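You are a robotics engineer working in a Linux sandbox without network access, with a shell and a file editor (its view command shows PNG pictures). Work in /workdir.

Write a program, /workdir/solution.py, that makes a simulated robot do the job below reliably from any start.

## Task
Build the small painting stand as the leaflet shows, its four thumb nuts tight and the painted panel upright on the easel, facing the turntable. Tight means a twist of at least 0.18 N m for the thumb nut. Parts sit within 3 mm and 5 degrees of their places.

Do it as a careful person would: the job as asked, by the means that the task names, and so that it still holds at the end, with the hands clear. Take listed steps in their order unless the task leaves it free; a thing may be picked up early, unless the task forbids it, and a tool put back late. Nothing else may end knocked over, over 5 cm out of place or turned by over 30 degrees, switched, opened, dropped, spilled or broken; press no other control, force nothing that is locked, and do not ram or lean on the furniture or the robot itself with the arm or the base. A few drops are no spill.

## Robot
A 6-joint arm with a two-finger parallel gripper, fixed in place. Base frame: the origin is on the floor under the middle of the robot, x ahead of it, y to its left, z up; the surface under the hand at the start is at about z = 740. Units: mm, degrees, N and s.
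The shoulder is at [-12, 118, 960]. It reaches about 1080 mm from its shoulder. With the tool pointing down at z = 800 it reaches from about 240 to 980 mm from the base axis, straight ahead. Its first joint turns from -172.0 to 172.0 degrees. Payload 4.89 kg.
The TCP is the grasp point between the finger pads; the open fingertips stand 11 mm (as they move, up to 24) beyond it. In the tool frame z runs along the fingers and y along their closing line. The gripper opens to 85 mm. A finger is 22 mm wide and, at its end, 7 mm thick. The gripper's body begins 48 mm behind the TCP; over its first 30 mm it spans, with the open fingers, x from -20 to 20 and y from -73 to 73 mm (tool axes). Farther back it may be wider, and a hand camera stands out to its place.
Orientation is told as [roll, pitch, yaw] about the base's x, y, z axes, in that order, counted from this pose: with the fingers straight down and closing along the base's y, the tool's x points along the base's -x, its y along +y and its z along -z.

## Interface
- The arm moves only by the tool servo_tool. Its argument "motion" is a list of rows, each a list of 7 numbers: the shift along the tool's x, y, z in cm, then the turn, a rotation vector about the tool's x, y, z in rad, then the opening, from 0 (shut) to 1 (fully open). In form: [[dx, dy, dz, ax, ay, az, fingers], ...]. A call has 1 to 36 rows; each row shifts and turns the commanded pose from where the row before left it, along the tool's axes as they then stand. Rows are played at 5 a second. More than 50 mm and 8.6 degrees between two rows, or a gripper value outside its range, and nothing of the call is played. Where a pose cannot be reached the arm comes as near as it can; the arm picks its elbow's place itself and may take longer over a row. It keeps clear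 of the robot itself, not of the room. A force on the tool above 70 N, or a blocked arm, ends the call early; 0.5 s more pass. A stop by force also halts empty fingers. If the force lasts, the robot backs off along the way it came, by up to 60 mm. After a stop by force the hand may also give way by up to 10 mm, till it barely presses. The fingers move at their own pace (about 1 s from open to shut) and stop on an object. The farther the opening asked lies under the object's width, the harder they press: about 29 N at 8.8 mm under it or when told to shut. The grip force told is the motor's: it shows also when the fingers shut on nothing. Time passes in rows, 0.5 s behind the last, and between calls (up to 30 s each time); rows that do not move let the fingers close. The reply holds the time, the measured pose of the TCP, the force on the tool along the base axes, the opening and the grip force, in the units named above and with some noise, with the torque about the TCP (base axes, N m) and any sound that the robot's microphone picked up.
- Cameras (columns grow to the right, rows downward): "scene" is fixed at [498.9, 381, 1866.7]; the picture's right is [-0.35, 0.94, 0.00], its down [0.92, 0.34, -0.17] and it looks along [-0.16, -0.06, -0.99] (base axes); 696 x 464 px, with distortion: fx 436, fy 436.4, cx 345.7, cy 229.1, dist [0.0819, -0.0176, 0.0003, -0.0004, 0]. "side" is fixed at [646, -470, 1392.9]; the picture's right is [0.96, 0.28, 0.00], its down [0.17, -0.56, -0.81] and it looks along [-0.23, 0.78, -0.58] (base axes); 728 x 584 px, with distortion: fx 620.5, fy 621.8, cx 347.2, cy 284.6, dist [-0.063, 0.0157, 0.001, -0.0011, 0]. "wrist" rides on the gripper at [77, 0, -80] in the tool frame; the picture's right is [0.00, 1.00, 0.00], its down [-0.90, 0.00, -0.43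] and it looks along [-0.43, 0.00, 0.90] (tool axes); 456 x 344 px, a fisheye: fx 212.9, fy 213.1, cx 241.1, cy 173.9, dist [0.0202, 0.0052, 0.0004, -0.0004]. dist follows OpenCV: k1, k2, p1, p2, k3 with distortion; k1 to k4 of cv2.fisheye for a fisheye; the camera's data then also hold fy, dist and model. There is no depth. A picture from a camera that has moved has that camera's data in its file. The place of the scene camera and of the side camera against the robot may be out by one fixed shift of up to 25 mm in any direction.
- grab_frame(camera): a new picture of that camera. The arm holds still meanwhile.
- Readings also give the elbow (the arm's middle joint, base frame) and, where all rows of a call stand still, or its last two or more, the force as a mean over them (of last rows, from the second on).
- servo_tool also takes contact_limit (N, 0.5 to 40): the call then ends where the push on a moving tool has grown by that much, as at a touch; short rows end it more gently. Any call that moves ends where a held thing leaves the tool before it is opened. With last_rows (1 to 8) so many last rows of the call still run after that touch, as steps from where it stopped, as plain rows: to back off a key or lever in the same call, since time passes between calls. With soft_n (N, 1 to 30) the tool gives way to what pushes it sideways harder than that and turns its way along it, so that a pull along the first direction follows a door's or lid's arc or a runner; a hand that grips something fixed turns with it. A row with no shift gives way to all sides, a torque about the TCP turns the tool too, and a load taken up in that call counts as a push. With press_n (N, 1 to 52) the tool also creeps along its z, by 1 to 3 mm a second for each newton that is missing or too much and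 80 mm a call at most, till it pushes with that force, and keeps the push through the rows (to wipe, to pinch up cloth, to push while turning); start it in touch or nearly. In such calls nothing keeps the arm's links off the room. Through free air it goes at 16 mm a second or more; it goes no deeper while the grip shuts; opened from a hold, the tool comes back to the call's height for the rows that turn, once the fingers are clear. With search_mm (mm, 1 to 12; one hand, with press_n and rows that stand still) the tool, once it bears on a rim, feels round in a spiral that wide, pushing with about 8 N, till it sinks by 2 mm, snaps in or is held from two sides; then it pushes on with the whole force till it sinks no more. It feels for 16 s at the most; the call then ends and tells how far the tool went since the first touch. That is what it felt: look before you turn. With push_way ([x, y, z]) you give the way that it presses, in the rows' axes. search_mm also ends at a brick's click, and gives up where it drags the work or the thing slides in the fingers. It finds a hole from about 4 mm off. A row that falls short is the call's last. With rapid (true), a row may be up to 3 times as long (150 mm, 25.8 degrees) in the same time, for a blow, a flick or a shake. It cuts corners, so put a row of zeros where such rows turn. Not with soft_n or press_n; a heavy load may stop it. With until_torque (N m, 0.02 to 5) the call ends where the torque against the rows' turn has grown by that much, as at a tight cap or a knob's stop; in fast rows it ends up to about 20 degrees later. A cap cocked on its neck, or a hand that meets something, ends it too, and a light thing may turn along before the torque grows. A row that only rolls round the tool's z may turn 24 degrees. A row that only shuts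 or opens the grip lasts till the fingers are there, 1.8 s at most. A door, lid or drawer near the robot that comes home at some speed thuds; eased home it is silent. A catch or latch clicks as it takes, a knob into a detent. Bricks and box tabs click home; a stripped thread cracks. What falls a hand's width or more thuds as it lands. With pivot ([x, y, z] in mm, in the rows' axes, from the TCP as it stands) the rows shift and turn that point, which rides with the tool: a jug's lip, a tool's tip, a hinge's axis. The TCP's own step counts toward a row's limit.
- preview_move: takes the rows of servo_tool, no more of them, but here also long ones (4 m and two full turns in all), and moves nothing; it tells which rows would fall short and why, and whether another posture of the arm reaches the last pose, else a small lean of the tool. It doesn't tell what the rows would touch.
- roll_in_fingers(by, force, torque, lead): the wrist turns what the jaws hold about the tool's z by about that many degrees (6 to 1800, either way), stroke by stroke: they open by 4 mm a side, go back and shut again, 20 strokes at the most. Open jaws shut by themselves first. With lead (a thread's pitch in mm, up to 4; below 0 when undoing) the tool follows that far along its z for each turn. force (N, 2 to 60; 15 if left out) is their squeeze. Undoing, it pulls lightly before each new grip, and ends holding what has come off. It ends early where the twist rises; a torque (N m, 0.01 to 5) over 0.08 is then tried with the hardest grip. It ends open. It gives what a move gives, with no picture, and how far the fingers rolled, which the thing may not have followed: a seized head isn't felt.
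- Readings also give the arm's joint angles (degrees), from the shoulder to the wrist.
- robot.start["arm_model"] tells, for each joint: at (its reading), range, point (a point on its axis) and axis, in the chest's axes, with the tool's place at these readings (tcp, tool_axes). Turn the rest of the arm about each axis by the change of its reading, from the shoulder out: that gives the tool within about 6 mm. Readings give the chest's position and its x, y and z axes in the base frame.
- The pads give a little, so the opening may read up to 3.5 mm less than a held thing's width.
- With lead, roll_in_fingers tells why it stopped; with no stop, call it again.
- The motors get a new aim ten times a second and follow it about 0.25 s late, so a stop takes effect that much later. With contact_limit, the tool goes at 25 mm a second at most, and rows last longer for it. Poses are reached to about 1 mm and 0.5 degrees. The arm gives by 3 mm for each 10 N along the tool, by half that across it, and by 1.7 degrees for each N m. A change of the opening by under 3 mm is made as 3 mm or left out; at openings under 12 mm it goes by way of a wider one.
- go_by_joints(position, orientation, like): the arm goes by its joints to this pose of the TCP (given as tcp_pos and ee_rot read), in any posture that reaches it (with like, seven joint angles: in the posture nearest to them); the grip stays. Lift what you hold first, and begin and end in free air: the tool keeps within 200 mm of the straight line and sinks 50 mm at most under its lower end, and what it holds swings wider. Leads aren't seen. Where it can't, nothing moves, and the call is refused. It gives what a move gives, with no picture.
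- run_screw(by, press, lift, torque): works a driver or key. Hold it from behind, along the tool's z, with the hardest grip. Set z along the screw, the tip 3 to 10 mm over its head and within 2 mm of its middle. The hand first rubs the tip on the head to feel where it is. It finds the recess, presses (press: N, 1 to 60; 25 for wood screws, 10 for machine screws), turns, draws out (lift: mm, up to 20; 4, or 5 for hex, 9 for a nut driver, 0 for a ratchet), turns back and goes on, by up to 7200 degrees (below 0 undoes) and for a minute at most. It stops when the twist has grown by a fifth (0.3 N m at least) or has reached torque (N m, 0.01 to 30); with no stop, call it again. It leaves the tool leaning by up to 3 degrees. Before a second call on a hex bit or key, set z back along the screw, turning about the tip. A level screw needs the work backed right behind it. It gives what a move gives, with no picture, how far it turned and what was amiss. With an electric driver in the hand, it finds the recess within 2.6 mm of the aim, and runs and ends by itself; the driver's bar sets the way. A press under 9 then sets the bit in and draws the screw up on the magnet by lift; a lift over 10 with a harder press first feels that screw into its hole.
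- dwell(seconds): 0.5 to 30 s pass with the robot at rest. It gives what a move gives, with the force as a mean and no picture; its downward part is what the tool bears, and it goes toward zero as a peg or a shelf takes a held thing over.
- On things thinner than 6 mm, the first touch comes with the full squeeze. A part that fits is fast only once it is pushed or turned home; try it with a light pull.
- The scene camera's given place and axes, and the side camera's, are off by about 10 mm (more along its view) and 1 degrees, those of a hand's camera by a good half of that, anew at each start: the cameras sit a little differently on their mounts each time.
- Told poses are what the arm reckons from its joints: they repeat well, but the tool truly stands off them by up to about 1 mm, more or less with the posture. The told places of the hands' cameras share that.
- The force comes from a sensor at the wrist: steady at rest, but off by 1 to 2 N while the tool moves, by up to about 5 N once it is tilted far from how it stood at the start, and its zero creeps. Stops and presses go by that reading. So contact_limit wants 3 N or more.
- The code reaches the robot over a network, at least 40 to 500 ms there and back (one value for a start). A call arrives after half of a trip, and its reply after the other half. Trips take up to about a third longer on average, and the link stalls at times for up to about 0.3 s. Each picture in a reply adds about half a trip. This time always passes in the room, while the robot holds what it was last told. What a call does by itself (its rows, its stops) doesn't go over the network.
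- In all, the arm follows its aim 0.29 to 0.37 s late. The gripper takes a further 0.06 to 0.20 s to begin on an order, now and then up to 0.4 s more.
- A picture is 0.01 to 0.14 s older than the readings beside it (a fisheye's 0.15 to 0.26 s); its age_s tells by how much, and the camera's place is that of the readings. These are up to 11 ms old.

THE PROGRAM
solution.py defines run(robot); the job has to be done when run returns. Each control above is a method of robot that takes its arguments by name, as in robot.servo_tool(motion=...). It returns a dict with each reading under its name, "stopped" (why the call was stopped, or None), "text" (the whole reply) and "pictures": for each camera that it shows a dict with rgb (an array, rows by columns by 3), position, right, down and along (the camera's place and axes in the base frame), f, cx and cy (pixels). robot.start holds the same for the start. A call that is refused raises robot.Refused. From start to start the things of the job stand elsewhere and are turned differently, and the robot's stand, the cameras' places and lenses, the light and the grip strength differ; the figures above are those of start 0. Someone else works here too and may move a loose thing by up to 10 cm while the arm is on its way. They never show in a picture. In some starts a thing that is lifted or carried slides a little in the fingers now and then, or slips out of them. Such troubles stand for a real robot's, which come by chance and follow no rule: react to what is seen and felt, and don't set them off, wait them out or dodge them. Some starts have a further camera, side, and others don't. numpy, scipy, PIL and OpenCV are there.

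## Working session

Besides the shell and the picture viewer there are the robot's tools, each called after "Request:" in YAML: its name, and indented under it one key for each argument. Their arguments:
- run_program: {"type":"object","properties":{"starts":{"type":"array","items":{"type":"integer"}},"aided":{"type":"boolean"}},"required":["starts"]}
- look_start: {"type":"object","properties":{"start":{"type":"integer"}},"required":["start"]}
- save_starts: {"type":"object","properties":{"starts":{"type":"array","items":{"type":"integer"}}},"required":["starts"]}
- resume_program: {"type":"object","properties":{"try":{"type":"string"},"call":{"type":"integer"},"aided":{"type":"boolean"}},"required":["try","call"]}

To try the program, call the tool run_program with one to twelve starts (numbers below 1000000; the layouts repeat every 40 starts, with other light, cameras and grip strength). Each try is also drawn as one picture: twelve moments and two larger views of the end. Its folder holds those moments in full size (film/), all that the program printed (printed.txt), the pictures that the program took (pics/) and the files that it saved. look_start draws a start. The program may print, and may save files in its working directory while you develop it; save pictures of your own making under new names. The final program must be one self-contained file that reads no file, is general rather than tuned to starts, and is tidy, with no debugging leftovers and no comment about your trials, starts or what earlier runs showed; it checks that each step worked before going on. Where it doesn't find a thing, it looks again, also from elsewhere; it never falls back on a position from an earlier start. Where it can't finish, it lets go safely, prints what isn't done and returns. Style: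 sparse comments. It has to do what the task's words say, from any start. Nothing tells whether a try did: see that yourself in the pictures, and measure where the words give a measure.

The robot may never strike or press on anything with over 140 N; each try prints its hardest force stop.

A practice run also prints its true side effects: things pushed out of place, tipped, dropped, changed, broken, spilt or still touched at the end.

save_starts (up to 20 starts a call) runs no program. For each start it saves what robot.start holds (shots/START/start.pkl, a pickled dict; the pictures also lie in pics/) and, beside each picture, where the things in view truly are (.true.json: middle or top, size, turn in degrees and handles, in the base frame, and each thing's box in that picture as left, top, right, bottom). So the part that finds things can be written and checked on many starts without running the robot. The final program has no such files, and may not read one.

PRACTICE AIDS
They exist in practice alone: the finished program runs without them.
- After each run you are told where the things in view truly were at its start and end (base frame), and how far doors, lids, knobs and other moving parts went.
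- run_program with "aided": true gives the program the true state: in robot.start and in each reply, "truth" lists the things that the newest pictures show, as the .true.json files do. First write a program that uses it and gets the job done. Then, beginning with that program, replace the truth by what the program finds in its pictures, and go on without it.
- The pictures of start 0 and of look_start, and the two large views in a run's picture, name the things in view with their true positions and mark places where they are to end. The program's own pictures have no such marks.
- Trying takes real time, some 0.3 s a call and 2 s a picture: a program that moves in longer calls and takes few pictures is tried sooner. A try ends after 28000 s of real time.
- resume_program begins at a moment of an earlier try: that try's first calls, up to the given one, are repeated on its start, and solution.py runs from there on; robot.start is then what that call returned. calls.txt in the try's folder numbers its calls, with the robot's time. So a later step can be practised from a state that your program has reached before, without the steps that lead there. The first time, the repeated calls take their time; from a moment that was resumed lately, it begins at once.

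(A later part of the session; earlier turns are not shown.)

```bash
cd /workdir && cat src/g_arm.py src/h_survey.py
```

```text
# ---------------------------------------------------------------- moving

class Slipped(Trouble):
    """The held part left the fingers."""


class Lost(Trouble):
    """A part is nowhere to be seen."""


def reading_pose(reply):
    return pose(reply['tcp_pos'], Rotation.from_euler('xyz', reply['ee_rot'], degrees=True).as_matrix() @ DOWN)


def from_polar(v):
    radius, azimuth, z, lean_x, lean_y, roll = v
    return level(0, 0, z, azimuth) @ pose((radius, 0, 0), turn((lean_x, lean_y, 0), 1) @ turn(Z, roll) @ DOWN)


def apart(A, B):
    d = to_twist(inv(A) @ B)
    return np.linalg.norm(d[:3]), np.linalg.norm(d[3:])


class Arm:
    """Turns poses into rows, and keeps track of the commanded pose (aim) beside the measured one."""

    def __init__(self, robot):
        self.robot, self.linkage = robot, Linkage(robot.start)
        self.read(robot.start)
        self.aim, self.aim_known, self.opening, self.mount = self.pose, False, self.width, Mount()

    def read(self, reply):
        self.reply, self.pose = reply, reading_pose(reply)
        self.force, self.torque = np.array(reply['wrist_force']), np.array(reply['wrist_torque'])
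        self.width, self.squeeze = reply['gripper_width'], reply['finger_force']
        return reply['stopped']

    def row(self, step=np.zeros(6)):
        return [float(v) for v in (*step[:3] / 10, *np.radians(step[3:]), min(1.0, self.opening / FULL_OPEN))]

    def play(self, rows, **options):
        try:
            stopped = self.read(self.robot.servo_tool(motion=rows, **options))
        except self.robot.Refused as refusal:
            raise Trouble(f'a move was refused: {refusal}') from None
        if stopped or 'press_n' in options or 'soft_n' in options:
            self.aim, self.aim_known = self.pose, False
        if stopped and 'left the tool' in stopped:
            raise Slipped('it slipped out of the fingers')
        return stopped

    def move(self, *path, step=40.0, rest=0, **options):
        """Goes through the poses in straight lines; returns why it stopped early, or None."""
        stops = [self.aim]
        for T in path:
            last = stops[-1]
            shift, swing = apart(last, T)
            count = int(max(shift / step, swing / 8.4)) + 1
            stops += [between(last, T, (k + 1) / count) for k in range(count)]
        stops += stops[-1:] * rest
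        for first in range(0, len(stops) - 1, 36):
            part = stops[first:first + 37]
            stopped = self.play([self.row(to_twist(inv(a) @ b)) for a, b in zip(part, part[1:])], **options)
            if stopped:
                return stopped
            self.aim = part[-1]
            shift, swing = apart(self.aim, self.pose)
            if shift > 15 or swing > 8 or 'out of reach' in self.reply['text']:
                self.aim, self.aim_known = self.pose, False
                raise Trouble('the arm fell short of its aim')
        return None

    def rolling(self, degrees, step=23.0):
        count = int(np.ceil(abs(degrees) / step))
        return [self.row(np.r_[0, 0, 0, Z * degrees / count])] * count

    def renew_aim(self):
        """Makes the commanded pose known again, by ordering the arm to where it stands."""
        if not self.aim_known or apart(self.aim, self.pose)[0] > 2:
            self.aim, reply = self.pose, self.reply
            try:
                self.read(self.robot.go_by_joints(position=reply['tcp_pos'], orientation=reply['ee_rot'],
                                                  like=reply['joint angles']))
            except self.robot.Refused:
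                return
            self.aim_known = True

    def set_fingers(self, opening):
        self.opening = float(np.clip(opening, 0, FULL_OPEN))
        self.play([self.row()])

    def feel(self):
        self.read(self.robot.dwell(seconds=0.5))
        return self.force

    def look(self):
        picture = self.robot.grab_frame(camera='wrist')['pictures']['wrist']
        self.mount.offsets.append(picture['position'] - (self.pose @ CAMERA)[:3, 3])
        note('pic', self.pose)  #D
        return View(picture, self.mount, self.width)

    def viewpoint(self, target, yaw, slant, distance):
        """The tool pose whose camera sees target along yaw, slant degrees off straight down."""
        T = tool_pose((0, 0, 0), yaw, slant - angle(CAMERA[:3, 2], Z))
        return shifted(T, target - apply(T @ CAMERA, (0, 0, distance)))

    def clearance(self, T, points, obstacles, limit=25.0):
        """How far the tool's points and the wrist stay off the obstacles; negative where out of reach."""
        solution = self.linkage.solve(T)
        if solution is None:
            return -99.0
        return min(obstacles.gap(apply(T, points), limit), obstacles.gap(solution[1], limit + WRIST) - WRIST)

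    def polar(self, T):
        """Radius, azimuth, height, lean and roll, the roll counted as the last joint turns."""
        azimuth = heading(T[:3, 3])
        R = turn(Z, -azimuth) @ T[:3, :3]
        lean = aligning(-Z, R[:, 2])
        solution = self.linkage.solve(T, margin=-3)
        near = -12 - solution[0][5] if solution else -12
        roll = near + wrap(heading((lean.T @ R @ DOWN)[:, 0]) - near)
        return np.r_[np.hypot(*T[:2, 3]), azimuth, T[2, 3], to_twist(pose(R=lean))[3:5], roll]

    def within_reach(self, v):
        for shift in (0, 15, 30, 50, 75, 100, 130, 160):
            T = from_polar(v + np.eye(6)[0] * shift * np.sign(650 - v[0]))
            if self.linkage.solve(T):
                break
        return T

    def route(self, start, goal, points, obstacles):
        """The lowest clear way from start to goal, round the robot's axis; None if there is none."""
        a, b = self.polar(start), self.polar(goal)
        ends = [(T, min(8.0, self.clearance(T, points, obstacles)), apply(T, points)[:, 2].min())
                for T in (start, goal)]

        def clear(T):
            gap, low = 20, obstacles.table + 62
            for end, end_gap, end_low in ends:
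                away = np.linalg.norm(T[:2, 3] - end[:2, 3]) + apart(T, end)[1]
                gap, low = min(gap, end_gap - 1 + 0.4 * away), min(low, end_low - 2 + 0.6 * away)
            return apply(T, points)[:, 2].min() > low and self.clearance(T, points, obstacles) > max(gap, -2)

        for rise in (None, 0, 30, 60, 100, 150, 210, 280):
            corners = [a, b]
            if rise is not None:
                corners[1:1] = [np.r_[v[:2], max(a[2], b[2]) + rise, v[3:]] for v in (a, b)]
            path = []
            for p, q in zip(corners, corners[1:]):
                d = np.abs(q - p)
                way = np.linalg.norm([d[0], np.radians(d[1]) * max(p[0], q[0]), d[2]])
                swing = np.linalg.norm([d[3], d[4], q[5] + q[1] - p[5] - p[1]])
                count = int(np.ceil(max(way / 44, swing / 8) - 0.01))
                leg = [self.within_reach(p + (q - p) * (k + 1) / count) for k in range(count)]
                path += leg + leg[-1:]
            if all(map(clear, path)):
                return path[:-2] + [goal]
        return None


# ---------------------------------------------------------------- telling what stands where

STOCK = {'nut': 4, 'bar': 2, 'cup': 1, 'dish': 1, 'turntable': 1}
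BLOCK_HEIGHT, BASE_HEIGHT = 14, 11
LEVEL = (8, 8, 4, 0.2, 0.2, 6)
HALF_TURN = pose(R=turn(Z, 180))
RACK_PLACES = ([('rib', pose((x, -74, 0))) for x in (-60, -20)] + [('cheek', pose((x, -68, 0))) for x in (20, 60)]
               + [('panel', pose((0, 122, -13)))])
BAR_SLOTS = [pose((0, y, -7)) for y in (42, 82)]


def best(fits):
    return max(fits, key=lambda fit: fit.score, default=None)


def fit_at(room, kind, T, views, sigma=LEVEL, reaches=(5, 3, 2, 1.5), without=()):
    return Fit(kind, T, nearest(views, apply(T, SHAPES[kind].middle), 4), sigma, reaches, room.solids(*without))


def find_flat(room, chart, kind, lift=0, sigma=LEVEL):
    """The best fit of a large level thing, tried both ways round."""
    fits = []
    for suit, T in chart.peaks(kind, UPRIGHT, room.table + lift, 2):
        for flip in (SAME, HALF_TURN):
            fits.append(fit_at(room, kind, T @ flip, chart.views, sigma, (9, 7, 5, 3, 2, 1.5)))
            fits[-1].score += suit
    if not fits:
        raise Trouble(f'the {kind} is not to be seen')
    return best(fits)


def add_backdrop(room, chart, outward):
    """Enters the leaflets that stand on the table, and the wall behind it."""
    steps = np.arange(-250, 251, chart.cell)
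    x, y = np.meshgrid(steps, steps)
    inside = (np.abs(x) < 215) & (y > -70) & (y < -45)
    band = (np.abs(x) < 245) & (y > -100) & (y < -45) & ((np.abs(x) > 226) | (y < -80))
    peaks = chart.peaks('leaflet', RESTS['leaflet'][0], room.table, 8, [np.float32(inside), np.float32(band)],
                        room.table + 5)
    fits = [fit_at(room, 'leaflet', T, chart.views, (15, 15, 0.5, 1, 1, 4), (12, 8, 5, 3, 2)) for _, T in peaks
            if angle(np.cross(Z, T[:3, 0]), outward) < 35]
    for fit in sorted(fits, key=lambda fit: -fit.score):
        if fit.score > 0.5 and all(np.linalg.norm(fit.pose[:3, 3] - other.pose[:3, 3]) > 400
                                   for other in room.all('leaflet')):
            slid = [fit_at(room, 'leaflet', fit.pose @ pose((x, 0, 0)), chart.views, (8, 1, 0.5, 0.2, 0.2, 0.2), (6,))
                    for x in range(-120, 121, 20)]
            room.add('leaflet', best(slid).pose)
    wood = chart.grid[cv2.blur(chart.layer('wood', round(room.table))[0], (7, 7)) > 0.6]
    yaw = heading(outward) + np.arange(-15, 16)
    reach = wood @ np.array([np.cos(np.radians(yaw)), np.sin(np.radians(yaw))])
    near, far = np.percentile(reach, (0.2, 99.8), axis=0)
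    k = np.argmin(far - near)
    room.add('wall', level(0, 0, room.table, yaw[k] - 90) @ pose((0, far[k] + 25, 0)))


def weigh(room, fit, *without):
    """Marks a fit down where it would be hidden, float, sink into something or rest in an unusual way."""
    shape = SHAPES[fit.kind]
    gap = Obstacles(room.solids(*without), room.table).gap(apply(fit.pose, shape.P))
    facing = sum(len(shape.edges(apply(inv(fit.pose), m.view.camera[:3, 3]))[0]) for m in fit.matches)
    fit.score -= (0.04 * ramp(fit.pose[2, 2], 1, -1)
                  + (fit.kind in STOCK) * (0.2 * ramp(abs(gap), 2, 7) + 0.35 * ramp(fit.count / (facing + 1), 0.4, 0.15)))
    return fit


def find_loose(room, chart, kind, count, without=()):
    """Fits of a part in each way that it can rest, at the likeliest places; the best come first."""
    fits, shape = [], SHAPES[kind]
    for R in RESTS.get(kind, [UPRIGHT]):
        for _, T in chart.peaks(kind, R, room.table + 5, count):
            p = apply(T, shape.middle)
            T = resting(kind, T[:3, :3], *p[:2], room.floor(p, *without))
            flips = [T] if abs(R[2, 2]) > 0.9 and shape.round else [T, pose(p) @ HALF_TURN @ pose(-p) @ T]
            fits += [fit_at(room, kind, U, chart.views, (6, 6, 5, 2, 2, 10), without=without) for U in flips]
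    return sorted((weigh(room, fit, *without) for fit in fits if fit.count > 25 and fit.colour > 0.15),
                  key=lambda fit: -fit.score)


def intrudes(room, fit, *without):
    """Whether the fit would lie inside another part."""
    shape = SHAPES[fit.kind]
    P = apply(fit.pose, shape.P[::3])
    for thing in room.things:
        if thing not in without and thing.kind in RESTS:
            if shape.round and thing.shape.round:
                if np.linalg.norm(thing.middle - P.mean(0)) < 0.6 * (shape.radius + thing.shape.radius):
                    return True
            elif (thing.shape.distance(apply(inv(thing.pose), P)) < 1.5).mean() > 0.3:
                return True
    return False


def front_first(T, views):
    """Turns the base plate's pose so that its yellow FRONT mark lies towards -y."""
    patch = np.array([(x, y, 0) for x in range(-20, 21, 2) for y in range(-100, -72, 2)])[None]

    def yellow(U):
        return sum(1 - sample(view.maps['steel'], view.project(apply(U, patch))).mean()
                   for view in nearest(views, T[:3, 3], 4))

    return max((T, T @ HALF_TURN), key=yellow)


def painted_first(T, views):
    """Turns the panel's pose so that its painted face looks towards -y."""
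    face = apply(T, [(x, 0, z) for x in range(-55, 56, 10) for z in range(30, 171, 10)])
    paint = 0
    for view in views:
        seen = view.shows(face)
        if seen.any():
            blue = sample(view.maps['blue'], view.project(face[None]))[0, seen]
            paint -= (blue - 0.15).sum() * (unit(view.camera[:3, 3] - face.mean(0)) @ T[:3, 1])
    note('paint', paint)  #D
    return T if paint >= 0 else T @ HALF_TURN


def take_stock(room, views, base):
    """Calibrates the camera and enters all that the views show into the room."""
    centre = unit(base[:3, 3] * (1, 1, 0)) * 580
    deck = find_flat(room, Chart(views, centre, 640, 4.0), 'deck', BLOCK_HEIGHT)
    (base, deck), _ = calibrate(views[0].mount, [('base', base), ('deck', deck.pose)], views)
    room.table = base[2, 3] - BASE_HEIGHT
    room.add('base', front_first(levelled(base), views))
    room.add('deck', best(fit_at(room, 'deck', deck @ flip, views) for flip in (SAME, HALF_TURN)).pose)
    coarse, fine = Chart(views, centre, 720, 4.0), Chart(views, centre, 600, 2.5)
    for kind, lift in (('board', 0), ('ring', BLOCK_HEIGHT), ('rack', 0)):
        fit = find_flat(room, coarse, kind, lift, (8, 8, 0.2, 0.05, 0.05, 6))
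        note(kind, fit)  #D
        room.add(kind, fit.pose)
    for plate in room.all('deck', 'ring'):
        room.add(plate.kind + ' rest', plate.pose)
    rack = room.all('rack')[0]
    options = [[fit_at(room, kind, rack.pose @ flip @ T, views, (4, 4, 1, 1, 1, 2), (3, 2, 1.5))
                for kind, T in RACK_PLACES] for flip in (SAME, HALF_TURN)]
    k = np.argmax([sum(fit.score for fit in fits) for fits in options])
    rack.pose = rack.pose @ (HALF_TURN if k else SAME)
    for fit in options[k]:
        note(fit.kind, fit)  #D
        room.add(fit.kind, fit.pose)
    add_backdrop(room, coarse, rack.pose[:3, 1] * np.sign(rack.pose[:3, 1] @ centre))
    for kind in ('turntable', 'cup', 'dish', 'bar', 'nut'):
        fits = find_loose(room, fine, kind, 3 * STOCK[kind])
        for fit in fits:
            if len(room.all(kind)) < STOCK[kind] and fit.score > 0.2 and not intrudes(room, fit):
                note(kind, fit)  #D
                room.add(kind, fit.pose)
    bare = (coarse.layer('wood', round(room.table))[0] > 0.75).astype(np.uint8)
    space = cv2.distanceTransform(bare, cv2.DIST_L2, 3) * coarse.cell
    room.spots = np.dstack([coarse.grid, space])[::5, ::5][space[::5, ::5] > 30]


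def settle(room, fit, views, *without):
    """Refits a part that stands nearly as it would on a level floor so that it does so exactly."""
    R, middle = fit.pose[:3, :3], apply(fit.pose, SHAPES[fit.kind].middle)
    for rest in RESTS.get(fit.kind, [UPRIGHT]):
        up = R @ rest[2]
        if SHAPES[fit.kind].round and abs(rest[2, 2]) < 0.1:
            up = unit(Z - R[:, 2] * R[2, 2])
        if angle(up, Z) < 5:
            T = pose(middle, aligning(up, Z) @ R) @ pose(-SHAPES[fit.kind].middle)
            return fit_at(room, fit.kind, T, views, (3, 3, 2, 0.01, 0.01, 3), (2, 1.5), without)
    return fit


def identify(room, thing, views):
    """The best fit of a loose part in close views, whichever way up it lies."""
    kind, shape, guess = thing.kind, thing.shape, thing.pose
    fits = [fit_at(room, kind, guess, views, (5, 5, 3, 1, 1, 4), (7, 5, 3, 2, 1.5), [thing])]
    if shape.round or kind == 'bar' or fits[0].score < 0.7:
        chart = Chart(views, apply(guess, shape.middle), 130 + shape.radius, 2.0)
        fits += find_loose(room, chart, kind, 2, [thing])

    def merit(fit):
        return fit.score - 0.15 * ramp(np.linalg.norm(apply(fit.pose, shape.middle) - thing.middle), 20, 40)

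    def tilted(T, *reaches):
        fit = fit_at(room, kind, T, views, (5, 5, 5, 15, 15, 8), (*reaches, 5, 3, 3, 2, 1.5), [thing])
        return weigh(room, settle(room, fit, views, thing), thing)

    fits = sorted((fit for fit in fits if not intrudes(room, fit, thing)), key=merit, reverse=True)
    fits = [tilted(fit.pose) for fit in fits[:4]]
    if fits and kind in STOCK and max(map(merit, fits)) < 0.7:
        T = max(fits, key=merit).pose
        middle = pose(apply(T, shape.middle))
        fits += [tilted(middle @ pose(R=turn(turn(Z, yaw) @ X, 25) @ R) @ pose(-shape.middle), 8, 5)
                 for R in (T[:3, :3], turn(Z, heading(T[:3, 0]))) for yaw in range(0, 360, 60)]
    if kind in FAINT:
        fits.append(fit_at(room, kind, guess, views, (3, 3, 2, 3, 3, 3), (3, 3, 2, 1.5), [thing]))
        for fit in fits:
            if max(apart(fit.pose, guess)) < 8:
                fit.score = max(fit.score, fit.edge - 0.1)
    return max((fit for fit in fits if fit.count > 25), key=merit, default=None)
```

```bash
cd /workdir && cat src/i_grips.py src/j_steps.py
```

```text
# ---------------------------------------------------------------- choosing a grip

Grip = collections.namedtuple('Grip', 'pose width cost')
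Seat = collections.namedtuple('Seat', 'pose depth')
Plan = collections.namedtuple('Plan', 'cost grip pick pick_opening seat place place_opening')

# A point between the pads, the closing line, the width there, how far the fingertips may pass the point
# (None for a plate that lies flat and is taken by its edges) and a cost.
HOLDS = {
    'rib': [((0, y, 16), X, 6, 6, abs(y) / 20) for y in (0, -15, 15, -30, 30, -45, 45, -58, 58)]
    + [((0, y, 13), Z, 26, None, 3) for y in (0, -18, 18, -68, 68)],
    'cheek': [((0, 9, 100), X, 6, 6, 0), ((0, 7, 85), X, 6, 6, 0.2), ((0, 5, 66), X, 6, 6, 1),
              ((0, 4.5, 62), unit(Y - 0.108 * Z), 33, None, 3)],
    'bar': [((x, 0, 14), Y, 6, 6, abs(x) / 20) for x in (0, -15, 15, -30, 30, -42, 42, -52, 52)]
    + [((x, 0, 11), Z, 22, None, 3 + abs(x) / 50) for x in (0, -30, 30, -60, 60)],
    'panel': [((x, 0, 160), Y, 4, 10, abs(x) / 20) for x in (0, -25, 25)],
    'deck': [((0, 2, -4), X, 24, 8, 0)],
    'ring': [((-0.5, 0, -3), X, 31, 2.2, 0)],
    'nut': [((0, 0, 10), X, 26, 5.5, 0)],
    'cup': [((0, 0, 40), X, 50, 8, 0)],
    'dish': [((0, 0, 13), X, 51.4, 4, 0)],
    'turntable': [((0, 0, 14), X, 54, 3.5, 0)],
}
BACK_OFF, STAND_RADIUS = 60, 175


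@functools.cache
def grips(kind):
    found, shape = [], SHAPES[kind]
    for point, closing, width, depth, cost in HOLDS[kind]:
        across, tip = unit(np.cross(closing, Y if abs(closing[0]) > 0.9 else X)), tip_reach(width)
        pad = np.array([(x, width / 2 - 1, tip - z) for x in range(-9, 10, 2) for z in np.arange(0.5, 30)])
        ways = [closing] if shape.round else [closing, -closing]
        shorts = (0,) if depth is None else (0, 2.5, 5) if depth > 2.5 else (0, 1.5)
        for degrees, y, short in itertools.product(range(0, 360, 10), ways, shorts):
            z = turn(closing, degrees) @ across
            T = pose(point + ((depth or 0) - short - tip) * z, np.c_[np.cross(y, z), y, z])
            if depth is None:
                down = shape.axes[2] * np.sign(shape.axes[2] @ z)
                T = shifted(T, down * (shape.half - 1 - (apply(T, hand_skin(width)) @ down).max()))
            area = 2 * min((shape.distance(apply(T, pad * (1, side, 1))) < 0).sum() for side in (1, -1))
            free = area > 24 and shape.distance(apply(T, hand_skin(width + 8))).min() > 1
            if free and (kind not in ('deck', 'ring') or z[2] < -0.999):
                found.append(Grip(T, width, cost + 0.6 * short + 3 * ramp(area, 90, 24)))
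    return found


def twins(kind, T):
    """The poses that leave the part looking the same."""
    if SHAPES[kind].round:
        if T[2, 2] < 0.999:
            T = T @ pose(R=turn(Z, heading(T[2, :2]) - 90))
        return [T @ pose(R=turn(Z, spin)) for spin in range(0, 360, 15)]
    return [T, T @ HALF_TURN] if kind in ('rib', 'bar') else [T]


def upward(T):
    """The way that a part leaves its place."""
    return T[:3, 2] if T[2, 2] > 0.95 else Z


def backed(T, distance=BACK_OFF):
    return T @ pose((0, 0, -distance))


class Access:
    """The ways that the hand can get at a part in any of the given seats."""

    def __init__(self, arm, room, thing, seats, lean_limit=72, lean_cost=0.05):
        self.arm, self.grips, self.check = arm, grips(thing.kind), functools.cache(self.check)
        self.obstacles = Obstacles(room.solids(thing), room.table)
        self.options = [(seat, U) for seat in seats for U in twins(thing.kind, seat.pose)]
        tools = np.array([U for _, U in self.options]) @ np.array([grip.pose for grip in self.grips])[:, None]
        lean = np.degrees(np.arccos(np.clip(-tools[..., 2, 2], -1, 1)))
        roll = np.degrees(np.arctan2(tools[..., 1, 0], tools[..., 0, 0])
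                          - np.arctan2(tools[..., 1, 3], tools[..., 0, 3]))
        lowest = np.array([(T[:, 2, :3] @ hand_skin(grip.width + 8)[::3].T).min(1) + T[:, 2, 3]
                           for T, grip in zip(tools, self.grips)])
        self.costs = np.where((lean < lean_limit) & (lowest > room.table + 0.5),
                              lean * lean_cost + np.abs(wrap(roll - 180)) / 400, np.inf)
        for bad in thing.bad_grips:
            alike = np.abs((tools[..., :3, 1:3] * bad[:3, 1:3]).sum(-2)).min(-1) > 0.92
            self.costs += 3 * alike * (np.linalg.norm(tools[..., :3, 3] - bad[:3, 3], axis=-1) < 12)

    def check(self, g, n):
        """The cost of a tight fit and the opening to come in with."""
        grip, U = self.grips[g], self.options[n][1]
        T, found = U @ grip.pose, (np.inf, None)
        if self.obstacles.gap(apply(T, hand_skin(grip.width + 8)[::23]), 1) < 0.5:
            return found
        others = [backed(T), shifted(T, 35 * upward(U)), backed(T, 25)]
        if not all(self.arm.clearance(V, np.zeros((1, 3)), self.obstacles, 2) > -9 for V in others[:2] + [T]):
            return found
        for extra, play in ((0, 14), (1, 8)):
            opening = min(grip.width + play, FULL_OPEN)
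            skin = hand_skin(opening)
            gap = self.arm.clearance(T, skin, self.obstacles, 6)
            if gap > 0.5:
                gap = min(gap, self.obstacles.gap(apply(T, hand_skin(grip.width)), 6),
                          *(self.arm.clearance(V, skin, self.obstacles, 8) - 1 for V in others))
            if gap > 0.5:
                found = min(found, (extra + 2.5 * ramp(gap, 5, 0.5), opening))
            if gap > 3.5 or gap < -3:
                break
        return found

    def best(self, g):
        """For grip number g: the cost, the opening and the number of the option."""
        found = (np.inf, None, None)
        for n in np.argsort(self.costs[g])[:40]:
            if self.costs[g, n] >= found[0] - 0.3:
                break
            cost, opening = self.check(g, n)
            if cost + self.costs[g, n] < found[0]:
                found = (cost + self.costs[g, n], opening, n)
        return found

    def rule_out(self, seat):
        self.costs[:, [other is seat for other, _ in self.options]] = np.inf


def plan_transfer(source, target):
    """The cheapest way to take a part from where it lies to one of the target's seats, or None."""
    floor = source.costs.min(1) + target.costs.min(1) + [grip.cost for grip in source.grips]
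    plan = None
    for g in np.argsort(floor):
        if floor[g] >= (plan.cost - 0.3 if plan else np.inf):
            break
        pick_cost, pick_opening, m = source.best(g)
        if pick_opening:
            place_cost, place_opening, n = target.best(g)
            cost = source.grips[g].cost + pick_cost + place_cost
            if place_opening and (not plan or cost < plan.cost):
                plan = Plan(cost, source.grips[g], source.options[m][1], pick_opening, *target.options[n],
                            place_opening)
    return plan


def stations(room, thing):
    """Places to set a part down for a new grip, as lists of seats, the more upright ones first."""
    kind, shape, obstacles = thing.kind, thing.shape, Obstacles(room.solids(thing))
    rack, stand, spots = room.all('rack')[0].pose, room.all('base')[0].middle, []
    for x, y, space in sorted(room.spots, key=lambda s: abs(np.hypot(*s[:2]) - 600) / 4 - min(s[2], 110)):
        if len(spots) < 4 and all(np.hypot(x - a, y - b) > 90 for a, b in spots):
            gap = obstacles.gap(np.array([(x, y, room.table + 8)]), 200)
            if min(space, gap - 10, np.hypot(x - stand[0], y - stand[1]) - STAND_RADIUS) > shape.radius:
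                spots.append((x, y))

    def on_table(R, yaws):
        return [Seat(resting(kind, turn(Z, yaw) @ R, x, y, room.table), 0) for x, y in spots for yaw in yaws]

    def in_rack(places, depth):
        parts = Obstacles(room.solids(thing, *room.all('rack')))
        return [Seat(rack @ T, depth) for T in places if parts.gap(apply(rack @ T, shape.P)) > 5]

    if shape.round:
        return [on_table(UPRIGHT, [0]), on_table(ON_SIDE, range(0, 360, 30))]
    own_places = [T for other, T in RACK_PLACES if other == kind]
    as_it_lies = on_table(thing.pose[:3, :3], range(0, 360, 30))
    if kind in ('cheek', 'panel'):
        return [in_rack(own_places, 13), as_it_lies]
    if kind in ('bar', 'rib'):
        lying = UPRIGHT if kind == 'bar' else turn(Z, 90)
        on_end = [resting(kind, turn(Y, a) @ lying, x, *BAR_SLOTS[0][1:3, 3]) for x in (0, -30, 30) for a in (90, -90)]
        return [in_rack(own_places or BAR_SLOTS[:1], 7), on_table(UPRIGHT, range(0, 180, 30)), in_rack(on_end, 7),
                as_it_lies]
    return [as_it_lies]


def plan_move(arm, room, thing, seat):
    """The first move of a chain that ends in the seat; on the way the part may be set down for a new grip."""
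    ladder = [[seat]] + [seats for seats in stations(room, thing) if seats]

    @functools.cache
    def target(rung):
        if rung:
            return Access(arm, room, thing, ladder[rung])
        return Access(arm, room, thing, ladder[0], 3 if thing.kind == 'nut' else 24, 0.15)

    def first_move(start, rungs):
        source = Access(arm, room, thing, [start])
        for rung, _ in itertools.product(range(rungs), range(12)):
            plan = plan_transfer(source, target(rung))
            if plan and (rung == 0 or first_move(plan.seat, rung)):
                return plan
            if plan:
                target(rung).rule_out(plan.seat)
        return None

    return first_move(Seat(thing.pose, 0), len(ladder))


def plan_aside(arm, room, thing):
    source = Access(arm, room, thing, [Seat(thing.pose, 0)])
    plans = (plan_transfer(source, Access(arm, room, thing, seats)) for seats in stations(room, thing) if seats)
    return next(filter(None, plans), None)


# ---------------------------------------------------------------- the leaflet's steps

Step = collections.namedtuple('Step', 'kind support seat depth')
STEPS = ([Step('rib', 'base', pose((x, 0, 0)), 5) for x in (70, -70)]
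         + [Step('deck', 'base', pose((0, 0, DECK_TOP)), 27), Step('ring', 'base', pose((70, 0, RING_TOP)), 19)]
         + [Step('nut', 'base', pose((x, y, z + THREAD)), STUD - THREAD) for x, y, z in NUT_SEATS]
         + [Step('cheek', 'deck', pose((x, CHEEK_Y, 0)), 12) for x in (48, -48)]
         + [Step('bar', 'deck', pose((0, CHEEK_Y + y, z)), 20) for y, z in ((28.9, 28), (10.5, 100))]
         + [Step('cup', 'ring', pose((46, -40, -26)), 26), Step('dish', 'ring', pose((40, 40, -6)), 6),
            Step('turntable', 'deck', pose((0, -58, -8)), 8),
            Step('panel', 'deck', pose((0, 35.6, 10.4), turn(X, -EASEL_LEAN)), 18)])
BOLTED = 8  # the nuts are tightened after so many steps
```

```bash
cd /workdir && cat src/k_work.py
```

```text
# ---------------------------------------------------------------- looking, picking and placing

TABLE, TALLEST = 740, 190
SURE, TRUST = 0.6, 0.5
SLIDE = 12  # how far a part may have slid in the fingers unseen
EDGE_ON = ('rib', 'cheek', 'panel')  # held so that the camera sees little but their edge
SWEEPS = ((640, 300, 90), (560, 280, 0), (720, 280, -90))


class Worker:
    def __init__(self, robot):
        self.arm = Arm(robot)
        self.room = Room(TABLE)
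        self.held = self.hold = self.held_width = self.origin = None

    def points(self, opening=None):
        if self.held:
            return np.vstack([hand_skin(self.arm.width), apply(self.hold, self.held.shape.P)])
        return hand_skin(opening or self.arm.width)

    def obstacles(self):
        return Obstacles(self.room.solids(self.held), self.room.table)

    def travel(self, goal, opening=None, obstacles=None):
        """Goes to the goal by a clear way; empty fingers arrive with the given opening."""
        arm, opening = self.arm, None if self.held else opening
        arm.renew_aim()
        if opening and opening < arm.width - 2:
            arm.set_fingers(opening)
        path = arm.route(arm.aim, goal, self.points(), obstacles or self.obstacles())
        if not path:
            raise Trouble('there is no clear way')
        if arm.move(*path, step=48, rest=2):
            raise Trouble('the hand met something on its way')
        if opening and opening > arm.width + 2:
            arm.set_fingers(opening)
        if self.held and arm.width < self.held_width - min(3.0, 0.7 * self.held_width):
            raise Slipped('it slipped out of the fingers')

    def sweep(self, azimuth, radius, height, roll):
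        """Pictures of the whole work area, from above all that stands there."""
        views = []
        for offset in sorted(np.linspace(-41, 49, 8), reverse=heading(self.arm.aim[:3, 3]) >= azimuth - 10):
            self.travel(from_polar((radius, azimuth + offset, self.room.table + height, 0, 0, roll)), FULL_OPEN)
            views.append(self.arm.look())
        return views

    def survey(self):
        arm, room = self.arm, self.room
        room.things.clear()
        azimuth, above = heading(arm.pose[:3, 3]), Obstacles([], room.table + TALLEST)
        for offset in (0, -30, 30, -60, 60, None):
            view = arm.look()
            peaks = Chart([view], view.tool[:3, 3], 600, 4.0).peaks('base', UPRIGHT, room.table + 3, 3)
            fits = [Fit('base', T, [view], (15, 15, 15, 1.5, 1.5, 5), (8, 5, 3, 2)) for _, T in peaks]
            fits = [fit for fit in fits if fit.edge * min(1, fit.count / 280) > 0.8]
            if fits:
                break
            if offset is None:
                raise Trouble('the base plate is not to be seen')
            self.travel(from_polar((640, azimuth + offset, room.table + 420, 0, 8, 0)), obstacles=above)
        base = best(fits).pose
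        azimuth = heading(base[:3, 3])
        views = self.sweep(azimuth, *SWEEPS[0])
        for yaw, slant in ((70, 55), (20, 5), (-50, 50), (-110, 10), (-170, 35)):
            T = arm.viewpoint(base[:3, 3], azimuth + yaw, slant, (350 - slant) / np.cos(np.radians(slant)))
            if arm.route(arm.aim, T, self.points(), above):
                self.travel(T, obstacles=above)
                views.append(arm.look())
        take_stock(room, views, base)
        base, close = room.all('base')[0], []
        for _ in range(3):
            close.append(self.look_at('base', base.pose, close, base, distance=160))
        bodies = [(thing.kind, thing.pose) for thing in room.all('base', 'deck')]
        note('fix', arm.mount.fix, base.pose)  #D
        base.pose = levelled(calibrate(arm.mount, bodies, views + close)[0][0])
        note('fix', arm.mount.fix, base.pose)  #D

    def look_at(self, kind, T, earlier, *without, distance=None):
        """A close picture of the part at T, from another side than the earlier ones."""
        arm, shape, obstacles = self.arm, SHAPES[kind], self.obstacles()
        target, P, options = apply(T, shape.middle), apply(T, shape.P[::len(shape.P) // 24]), []
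        for yaw, slant, far in itertools.product(range(0, 360, 30), (14, 28, 42), (1, 1.3, 1.7, 2.2)):
            U = arm.viewpoint(target, yaw, slant, far * (distance or 150 + shape.radius))
            eye = (U @ CAMERA)[:3, 3]
            parallax = min([angle(eye - target, view.camera[:3, 3] - target) for view in earlier], default=50)
            options.append((apart(arm.aim, U)[1] / 100 + 2 * far + 4 * ramp(parallax, 50, 10), U, eye))
        options.sort(key=lambda option: option[0])
        hand = np.vstack([self.points(FULL_OPEN), hand_skin(20)])
        for allowed in (0.15, 0.5, 1):
            for _, U, eye in options:
                if arm.clearance(U, hand, obstacles) < 22:
                    continue
                hidden = np.any([other.hides(apply(inv(V), P), apply(inv(V), eye))
                                 for other, V in self.room.solids(self.held, *without)], axis=0)
                if hidden.mean() <= allowed and arm.route(arm.aim, U, self.points(), obstacles):
                    self.travel(U, FULL_OPEN)
                    return arm.look()
        raise Trouble('it cannot be seen from anywhere')

    def inspect(self, thing):
        """Looks for the loose part where it is thought to be and round there; true if it is found."""
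        views = [self.look_at(thing.kind, thing.pose, [], thing)]
        for _ in range(3):
            views.append(self.look_at(thing.kind, thing.pose, views, thing))
            fit, before = identify(self.room, thing, views), thing.middle
            note('inspect', thing.kind, fit)  #D
            if not fit or fit.score < 0.3:
                break
            thing.pose = painted_first(fit.pose, views) if thing.kind == 'panel' else fit.pose
            if np.linalg.norm(thing.middle - before) > 30:
                views = [self.look_at(thing.kind, thing.pose, [], thing)]
            elif fit.score > SURE:
                return True
        return False

    def search(self, kind):
        """Looks over the whole table again and enters the likely places of a part, one by one."""
        room = self.room
        middle = room.all('base')[0].middle
        for sweep in SWEEPS:
            chart = Chart(self.sweep(heading(middle), *sweep), unit(middle * (1, 1, 0)) * 580, 620, 2.5)
            tried = []
            for fit in find_loose(room, chart, kind, 5 + len(room.all(kind))):
                p = apply(fit.pose, SHAPES[kind].middle)
                if len(tried) < 4 and fit.score > 0.35 and all(np.linalg.norm(p - q) > 40 for q in tried) and not intrudes(room, fit):
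                    tried.append(p)
                    note('candidate', kind, fit)  #D
                    yield room.add(kind, fit.pose)

    def find(self, kind):
        """A loose part of the kind, seen from close by; the one with the most room above it comes first."""
        def awkward(thing):
            return thing.tries, -Obstacles(self.room.solids(thing)).gap(thing.middle[None] + (0, 0, 90), 90)

        known = sorted((thing for thing in self.room.all(kind) if not thing.seat), key=awkward)
        for thing in itertools.chain(known, self.search(kind)):
            if np.hypot(*thing.middle[:2]) < 1080 and self.inspect(thing):
                return thing
            self.room.things.remove(thing)
        raise Lost('it is not to be found')

    def pick(self, thing, plan):
        arm, grip = self.arm, plan.grip
        self.travel(backed(plan.pick @ grip.pose), plan.pick_opening)
        fit = Fit(thing.kind, plan.pick, [arm.look()], (1, 1, 0.3, 0.1, 0.1, 0.01 if thing.shape.round else 0.5),
                  others=self.room.solids(thing))
        note('pick', fit, plan.cost, grip.pose)  #D
        if fit.count > 20 and fit.score < 0.45:
            raise Trouble('it is no longer where it was')
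        T = between(plan.pick, fit.pose, TRUST) @ grip.pose
        if (arm.move(backed(T, 30), contact_limit=10) or arm.move(backed(T, 6), contact_limit=8)
                or arm.move(T, step=2, contact_limit=8, rest=1)):
            note('touch', to_twist(inv(T) @ arm.pose), arm.force)  #D
            if apart(arm.pose, T)[0] > 3:
                thing.bad_grips.append(T)
                arm.move(backed(T), rest=2)
                raise Trouble('the fingers met something')
        arm.set_fingers(0)
        arm.play([arm.row()] * 2)
        note('grip', arm.width, arm.squeeze, arm.force, to_twist(inv(T) @ arm.pose))  #D
        if not -3.8 < arm.width - grip.width < 1.5:
            thing.bad_grips.append(T)
            arm.set_fingers(max(plan.pick_opening, arm.width + 6))
            arm.move(backed(T), rest=2)
            raise Trouble('the grip missed it')
        error = to_twist(inv(arm.pose) @ T) * (1, 0, 1, 0, 1, 0)
        self.held, self.hold, self.held_width = thing, from_twist(error) @ inv(grip.pose), arm.width
        sunk = self.room.floor(thing.middle, thing) - apply(fit.pose, thing.shape.P)[:, 2].min()
        self.origin = fit.pose, sunk * (sunk > 3), plan.pick_opening
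        arm.move(shifted(T, 15 * upward(plan.pick)), step=8)
        arm.move(shifted(T, 35 * upward(plan.pick)))

    def measure_hold(self, view):
        """Finds how the part really sits in the fingers; it may have slid there."""
        kind, pads, T = self.held.kind, view.tool @ pose((0, 0, 16)), view.tool @ self.hold
        if kind in EDGE_ON:
            return

        def fitted(slide, sigma, reaches):
            return Fit(kind, shifted(T, -slide * Z), [view], sigma, reaches, about=pads)

        fit = fitted(0, (1, 0.7, 0.03, 0.1, 0.2, 0.3), (6, 4, 3, 2, 1.5))
        slid = max((fitted(slide, (1.5, 0.7, 1.5, 0.3, 0.3 if self.held.shape.round else 2, 0.4), (5, 3, 2, 1.5))
                    for slide in (0, 4, 8)), key=lambda fit: fit.edge)
        note('hold', fit, slid, to_twist(inv(T) @ slid.pose))  #D
        if slid.edge > fit.edge + 0.15 or slid.edge > max(0.7, fit.edge) and max(apart(fit.pose, slid.pose)) > 2.5:
            self.hold = inv(view.tool) @ slid.pose
        elif fit.edge > 0.5:
            self.hold = between(self.hold, inv(view.tool) @ fit.pose, 1 if max(abs(fit.change)) > 1.5 else TRUST)

    def in_slot(self, up):
        """Whether the held plate, let down as far as it goes, meets a wall on both sides."""
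        arm = self.arm
        start = shifted(arm.pose, 0.6 * up)
        walls = 0
        for side in (1, -1):
            arm.move(start, rest=1)
            walls += bool(arm.move(start @ pose((0, 2.5 * side, 0)), step=0.6, contact_limit=3.5, rest=1))
            note('probe', walls, to_twist(inv(start) @ arm.pose), arm.force)  #D
        arm.move(start, rest=1)
        return walls == 2

    def lower(self, place, depth, search):
        """Lets the held part down into its place, feeling for the opening where it meets a rim; true if it is in."""
        arm, up = self.arm, upward(place)
        T = place @ inv(self.hold)

        def short():
            return (arm.pose[:3, 3] - T[:3, 3]) @ up

        def push(rows, newtons, **options):
            way = [float(v) for v in -up @ arm.pose[:3, :3]]
            arm.play([arm.row()] * rows, press_n=newtons, push_way=way, **options)
            note('push', options, said(arm.reply), short(), to_twist(inv(place) @ arm.pose @ self.hold), arm.force)  #D

        stopped = arm.move(shifted(T, (depth + 4) * up), contact_limit=8, rest=2)
        note('entry', bool(stopped), short(), to_twist(inv(place) @ arm.pose @ self.hold), arm.force)  #D
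        if stopped and short() > depth + SLIDE:
            return False
        if not stopped:
            arm.move(shifted(T, -4 * up), step=1.5, contact_limit=6)
        note('down', bool(stopped), short(), to_twist(inv(place) @ arm.pose @ self.hold), arm.force, arm.torque)  #D
        if not depth or short() < 1.8:
            return True
        inside = max(2, depth - 3)
        push(6, 12 if short() < inside else 8)
        if short() < inside or self.held.kind in EDGE_ON and short() < SLIDE and self.in_slot(up):
            return True
        for _ in range(2):
            before = short()
            push(10, 12, search_mm=search)
            if short() < max(inside, before - depth + 1.5):
                return True
        return False

    def release(self, opening):
        arm, thing = self.arm, self.held
        thing.pose, self.held = arm.pose @ self.hold, None
        arm.set_fingers(opening)
        arm.move(backed(arm.aim), rest=2)

    def hover(self, place, depth):
        """Carries the held part to just above its place and takes a picture there."""
        self.travel(shifted(place, (depth + 15) * upward(place)) @ inv(self.hold))
        view = self.arm.look()
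        self.measure_hold(view)
        return view

    def set_down(self, place, depth, opening):
        self.hover(place, depth)
        if not self.lower(place, depth, 3):
            self.arm.move(shifted(self.arm.aim, (depth + 15) * upward(place)), rest=2)
            raise Trouble('it cannot be set down')
        self.release(opening)

    def recover(self, trouble):
        """Leaves the hand empty and in free air."""
        arm = self.arm
        if self.held and not isinstance(trouble, Slipped):
            try:
                return self.set_down(*self.origin)
            except Slipped:
                pass
            except Trouble:
                drop = apply(arm.aim, self.points())[:, 2].min() - self.room.table
                with contextlib.suppress(Trouble):
                    arm.move(shifted(arm.aim, -drop * Z), contact_limit=5)
        if self.held:
            thing, self.held = self.held, None
            thing.pose = arm.pose @ self.hold
            thing.pose = resting(thing.kind, thing.pose[:3, :3], *thing.middle[:2], self.room.floor(thing.middle, thing))
        if arm.opening < arm.width + 2:
            arm.set_fingers(arm.width + 12)
        arm.move(shifted(arm.aim, 50 * Z), contact_limit=15, rest=2)
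```

```bash
cd /workdir && cat src/m_job.py
```

```text
# ---------------------------------------------------------------- the job

PITCH, NUT_GRIP, NUT_OPENING = 1.0, 28.4, 36
SNUG, JAMMED, TIGHT = 0.07, 0.15, (0.26, 0.22, 0.195)
PLANAR = np.array([1, 1, 0, 0, 0, 1])


class Builder(Worker):
    tight = False

    def seat(self, step):
        return self.room.all(step.support)[0].pose @ step.seat

    def built(self):
        return [thing for thing in self.room.things if thing.seat or thing.kind == 'base']

    def shift_stand(self, change):
        for thing in self.built():
            thing.pose = rigid(change @ thing.pose)

    def follow_stand(self, views, wide=False):
        """Refits the stand's top plate and moves all that is built along with it; false if it is not there."""
        room, built = self.room, self.built()
        plate = next((deck for deck in room.all('deck') if deck.seat), room.all('base')[0])
        around = room.solids(self.held, *built)
        if self.held:
            around += [(self.held.shape, view.tool @ self.hold) for view in views]
        guesses = [plate.pose]
        if wide:
            chart = Chart(views, plate.middle, 300, 3.0)
            guesses += [T if T[:3, 0] @ plate.pose[:3, 0] > 0 else T @ HALF_TURN
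                        for _, T in chart.peaks(plate.kind, UPRIGHT, plate.pose[2, 3] - 8, 2)]

        def fitted(T):
            on_it = [(shape, T @ inv(plate.pose) @ U) for shape, U in room.solids(plate, *set(room.things) - set(built))]
            return Fit(plate.kind, T, views, (2 + 6 * wide, 2 + 6 * wide, 0.5, 0.02, 0.02, 1 + 4 * wide),
                       (9, 7, 5, 3, 2, 1.5) if wide else (2.5, 1.5, 1.5), around + on_it)

        fit = max(map(fitted, guesses), key=lambda fit: fit.edge)
        note('stand', plate.kind, fit)  #D
        if fit.count < 60:
            return not wide
        change = to_twist(inv(plate.pose) @ fit.pose) * PLANAR
        shift = np.linalg.norm(change[:2])
        if fit.edge < 0.45 + 0.1 * wide or shift > 1.5 and not wide:
            return False
        self.shift_stand(plate.pose @ from_twist(change * (1 if wide or shift > 0.8 else TRUST)) @ inv(plate.pose))
        return True

    def find_stand(self):
        base, views = self.room.all('base')[0], []
        for _ in range(3):
            views.append(self.look_at('base', shifted(base.pose, 30 * Z), views, base, *self.room.all('deck')))
            if len(views) > 1 and self.follow_stand(views, wide=True):
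                return
        raise Trouble('the stand is not to be seen')

    def insert(self, step, plan):
        on_stand = inv(self.seat(step)) @ plan.place
        for search in (3, 4, 6):
            if self.follow_stand([self.hover(self.seat(step) @ on_stand, step.depth)]):
                place = self.seat(step) @ on_stand
                if self.lower(place, step.depth, search):
                    return self.release(plan.place_opening)
                self.arm.move(shifted(self.arm.aim, (step.depth + 15) * upward(place)), step=10, rest=2)
            self.find_stand()
        raise Trouble('it does not go in')

    def sits(self, thing, step, views):
        """Whether the views show the part in its place; it is entered there if they do."""
        T, faint = self.seat(step), step.kind in FAINT
        fit = Fit(step.kind, T, views, (3, 3, 1, 1, 1, 0.01 if thing.shape.round else 1),
                  (3, 2, 1.5) if faint else (5, 3, 2, 1.5), self.room.solids(thing))
        note('check', step.kind, fit, inv(T) @ thing.pose)  #D
        aside, height, tilt = np.linalg.norm(fit.change[:2]), abs(fit.change[2]), np.linalg.norm(fit.change[3:5])
        if fit.count < 25:
            return thing.seat is step and len(views) > 2
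        if (fit.edge < (0.45 if faint else 0.6) or aside > (7 if step.kind == 'deck' else 2.8)
                or height > 2.8 or tilt > 3):
            return False
        error = to_twist(inv(T) @ fit.pose) * PLANAR * (step.kind in ('deck', 'ring'))
        thing.pose, thing.seat = T @ from_twist(np.clip(error, -0.6, 0.6)), step
        if step.kind == 'deck':
            self.shift_stand(T @ from_twist(error) @ inv(thing.pose))
        return True

    def confirm(self, thing, step):
        """Looks whether the part sits in its place, from further sides if need be."""
        views = [self.arm.look()]
        if step.kind != 'deck' and not self.follow_stand(views):
            self.find_stand()
        while not self.sits(thing, step, views):
            if len(views) == 3:
                raise Trouble('it does not sit in its place')
            views.append(self.look_at(step.kind, self.seat(step), views, thing))

    def set_aside(self, thing, plan):
        if not plan:
            raise Trouble(f'there is no room to grip the {thing.kind}')
        self.pick(thing, plan)
        self.set_down(plan.place, plan.seat.depth, plan.place_opening)
        if not self.inspect(thing):
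            raise Trouble(f'the {thing.kind} is not where it was set down')

    def clear_way(self, step):
        """Sets aside the loose parts that would be hit or covered in this step."""
        place = Obstacles([(SHAPES[step.kind], self.seat(step))])

        def in_the_way(thing):
            P = apply(thing.pose, thing.shape.P)
            return not thing.seat and min(place.gap(P + rise * Z, 9) for rise in range(0, 50, 8)) < 8

        for thing in self.room.all(*STOCK.keys() - {step.kind}):
            if in_the_way(thing) and self.inspect(thing) and in_the_way(thing):
                note('aside', thing.kind)  #D
                self.set_aside(thing, plan_aside(self.arm, self.room, thing))

    def fit_part(self, step):
        self.clear_way(step)
        thing = self.find(step.kind)
        thing.tries += 1
        if any(max(apart(T, self.seat(step))) < 3 + 5 * thing.shape.round for T in twins(step.kind, thing.pose)):
            try:
                return self.confirm(thing, step)
            except Trouble:
                pass
        for _ in range(4):
            seat = Seat(self.seat(step), step.depth)
            plan = plan_move(self.arm, self.room, thing, seat)
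            if plan and plan.seat is seat:
                self.pick(thing, plan)
                self.insert(step, plan)
                return self.confirm(thing, step)
            self.set_aside(thing, plan)
        raise Trouble('no grip suits it')

    def reach_nut(self, nut):
        """Puts the open fingers round a nut on its stud; returns the angle that they are free to turn."""
        arm, skin = self.arm, hand_skin(NUT_OPENING)
        T = tool_pose(apply(nut.pose, (0, 0, NUT_GRIP)), heading(nut.pose[:3, 3]))
        last_joint = arm.linkage.solve(T)[0][5]
        around = Obstacles(self.room.solids(*self.room.all('base', 'deck', 'ring', 'nut', 'rib')))
        poses = [T @ pose(R=turn(Z, q - last_joint)) for q in range(-160, 161, 5)]
        gaps = [arm.clearance(U, skin, around) for U in poses]
        strokes = [(least, [k for k, _ in run]) for least in (3, 5, 8, 14)
                   for clear, run in itertools.groupby(enumerate(gaps), lambda gap: gap[1] > least) if clear]
        _, stroke = max(strokes, key=lambda s: np.sqrt(s[0]) * (len(s[1]) - 1), default=(0, []))
        if len(stroke) < 4:
            raise Trouble('there is no room to turn it')
        self.travel(backed(poses[stroke[0]], 35), NUT_OPENING)
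        if arm.move(poses[stroke[0]], contact_limit=8, rest=1):
            raise Trouble('the fingers met something')
        return 5 * (len(stroke) - 1)

    def gap_under(self, nut):
        return nut.pose[2, 3] - self.seat(nut.seat)[2, 3] + THREAD

    def turn_nut(self, nut, degrees, torque, step):
        """Turns a nut stroke by stroke; returns how far it went and whether it took the torque."""
        arm, stroke = self.arm, min(self.reach_nut(nut), 35 * step)
        start, top, total, firm = arm.aim, nut.pose[2, 3], 0, False
        while total < degrees - 10 and not firm:
            if total:
                arm.play(arm.rolling(-stroke))
                arm.move(shifted(start, (nut.pose[2, 3] - top) * Z), rest=1)
            arm.set_fingers(0)
            if abs(arm.width - 25) > 3:
                raise Trouble('the fingers missed a nut')
            before = arm.reply['joint angles'][6]
            rows = arm.rolling(min(stroke, degrees - total), step) + [arm.row()]
            firm = 'torque' in (arm.play(rows, until_torque=torque) or '')
            turned = arm.reply['joint angles'][6] - before
            note('turn', turned, arm.force, arm.torque * 10, arm.width) if firm or step < 20 else 0  #D
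            if not firm and turned < min(stroke, degrees - total) - 10:
                raise Trouble('the hand could not turn')
            total += turned
            nut.pose = shifted(nut.pose, -Z * min(PITCH * turned / 360, self.gap_under(nut) + 0.5))
            arm.set_fingers(NUT_OPENING)
        arm.aim, arm.aim_known = arm.pose, False
        arm.move(backed(arm.aim, 35), rest=1)
        note('turned', torque, total, firm, self.gap_under(nut))  #D
        return total, firm

    def run_down(self, nut):
        degrees = (self.gap_under(nut) - 0.4) / PITCH * 360
        if degrees > 20 and self.turn_nut(nut, degrees, JAMMED, 23)[1] and self.gap_under(nut) > 1.5:
            raise Trouble('a nut jams on its thread')

    def make_snug(self, nut):
        if not self.turn_nut(nut, 720, SNUG, 8)[1]:
            raise Trouble('a nut does not come down')

    def draw_up(self, nut):
        """Turns a snug nut until it takes the torque, or a smaller one where the fingers slip; returns the turn."""
        total = 0
        for torque in TIGHT:
            turned, firm = self.turn_nut(nut, 150, torque, 2)
            total += turned
            if firm:
                return total
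        raise Trouble('a nut does not take the torque')

    def tighten(self):
        """Runs all four nuts down and then draws them up crosswise: one alone would lever the deck up."""
        nuts = [nut for k in (4, 7, 5, 6) for nut in self.room.all('nut') if nut.seat is STEPS[k]]
        for job in (self.run_down, self.make_snug):
            for nut in nuts:
                self.attempt(job, nut)
        for done in range(1, 6):
            turned = max([self.attempt(self.draw_up, nut) for nut in nuts])
            if done > 1 and turned < (8 if done == 2 else 35):
                break
        self.tight = True

    def survey_stand(self):
        deck, views = self.room.all('deck')[0], []
        for _ in range(3):
            views.append(self.look_at('deck', deck.pose, views, *self.built(), distance=280))
        if not self.follow_stand(views):
            self.find_stand()
        return views

    def review(self):
        """Looks once more at the parts that aren't bolted down, and puts back what has left its place."""
        views = self.attempt(self.survey_stand)
        for step in STEPS[BOLTED:]:
            thing = next(thing for thing in self.room.things if thing.seat is step)
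            try:
                if not self.sits(thing, step, views):
                    self.confirm(thing, step)
            except Trouble:
                thing.seat = None
                self.attempt(self.fit_part, step)

    def attempt(self, job, *arguments):
        for tries_left in reversed(range(5)):
            try:
                return job(*arguments)
            except Trouble as trouble:
                note('TROUBLE', repr(trouble))  #D
                with contextlib.suppress(Trouble):
                    self.recover(trouble)
                if isinstance(trouble, Lost) or not tries_left:
                    raise

    def build(self):
        self.attempt(self.survey)
        for step in STEPS:
            if step is STEPS[BOLTED]:
                save(self, 'tighten')  #D
                self.tighten()
            save(self, step.kind)  #D
            self.attempt(self.fit_part, step)
        save(self, 'review')  #D
        self.review()
        save(self, 'end')  #D

    def undone(self):
        missing = collections.Counter(step.kind for step in STEPS
                                      if not any(thing.seat is step for thing in self.room.things))
        return [f'fitting {count} x {kind}' for kind, count in missing.items()] + ['tightening the nuts'] * (not self.tight)

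    def park(self):
        self.travel(from_polar((560, heading(self.arm.pose[:3, 3]), self.room.table + 340, 0, 0, 0)), FULL_OPEN)


def run(robot):
    robot = Spy(robot)  #D
    builder = Builder(robot)
    try:
        builder.build()
        print('The painting stand is built.')
    except Trouble as trouble:
        print(f'Stopped, as {trouble}. Not done: {", ".join(builder.undone() or ["the last check"])}.')
    with contextlib.suppress(Trouble):
        builder.park()
```

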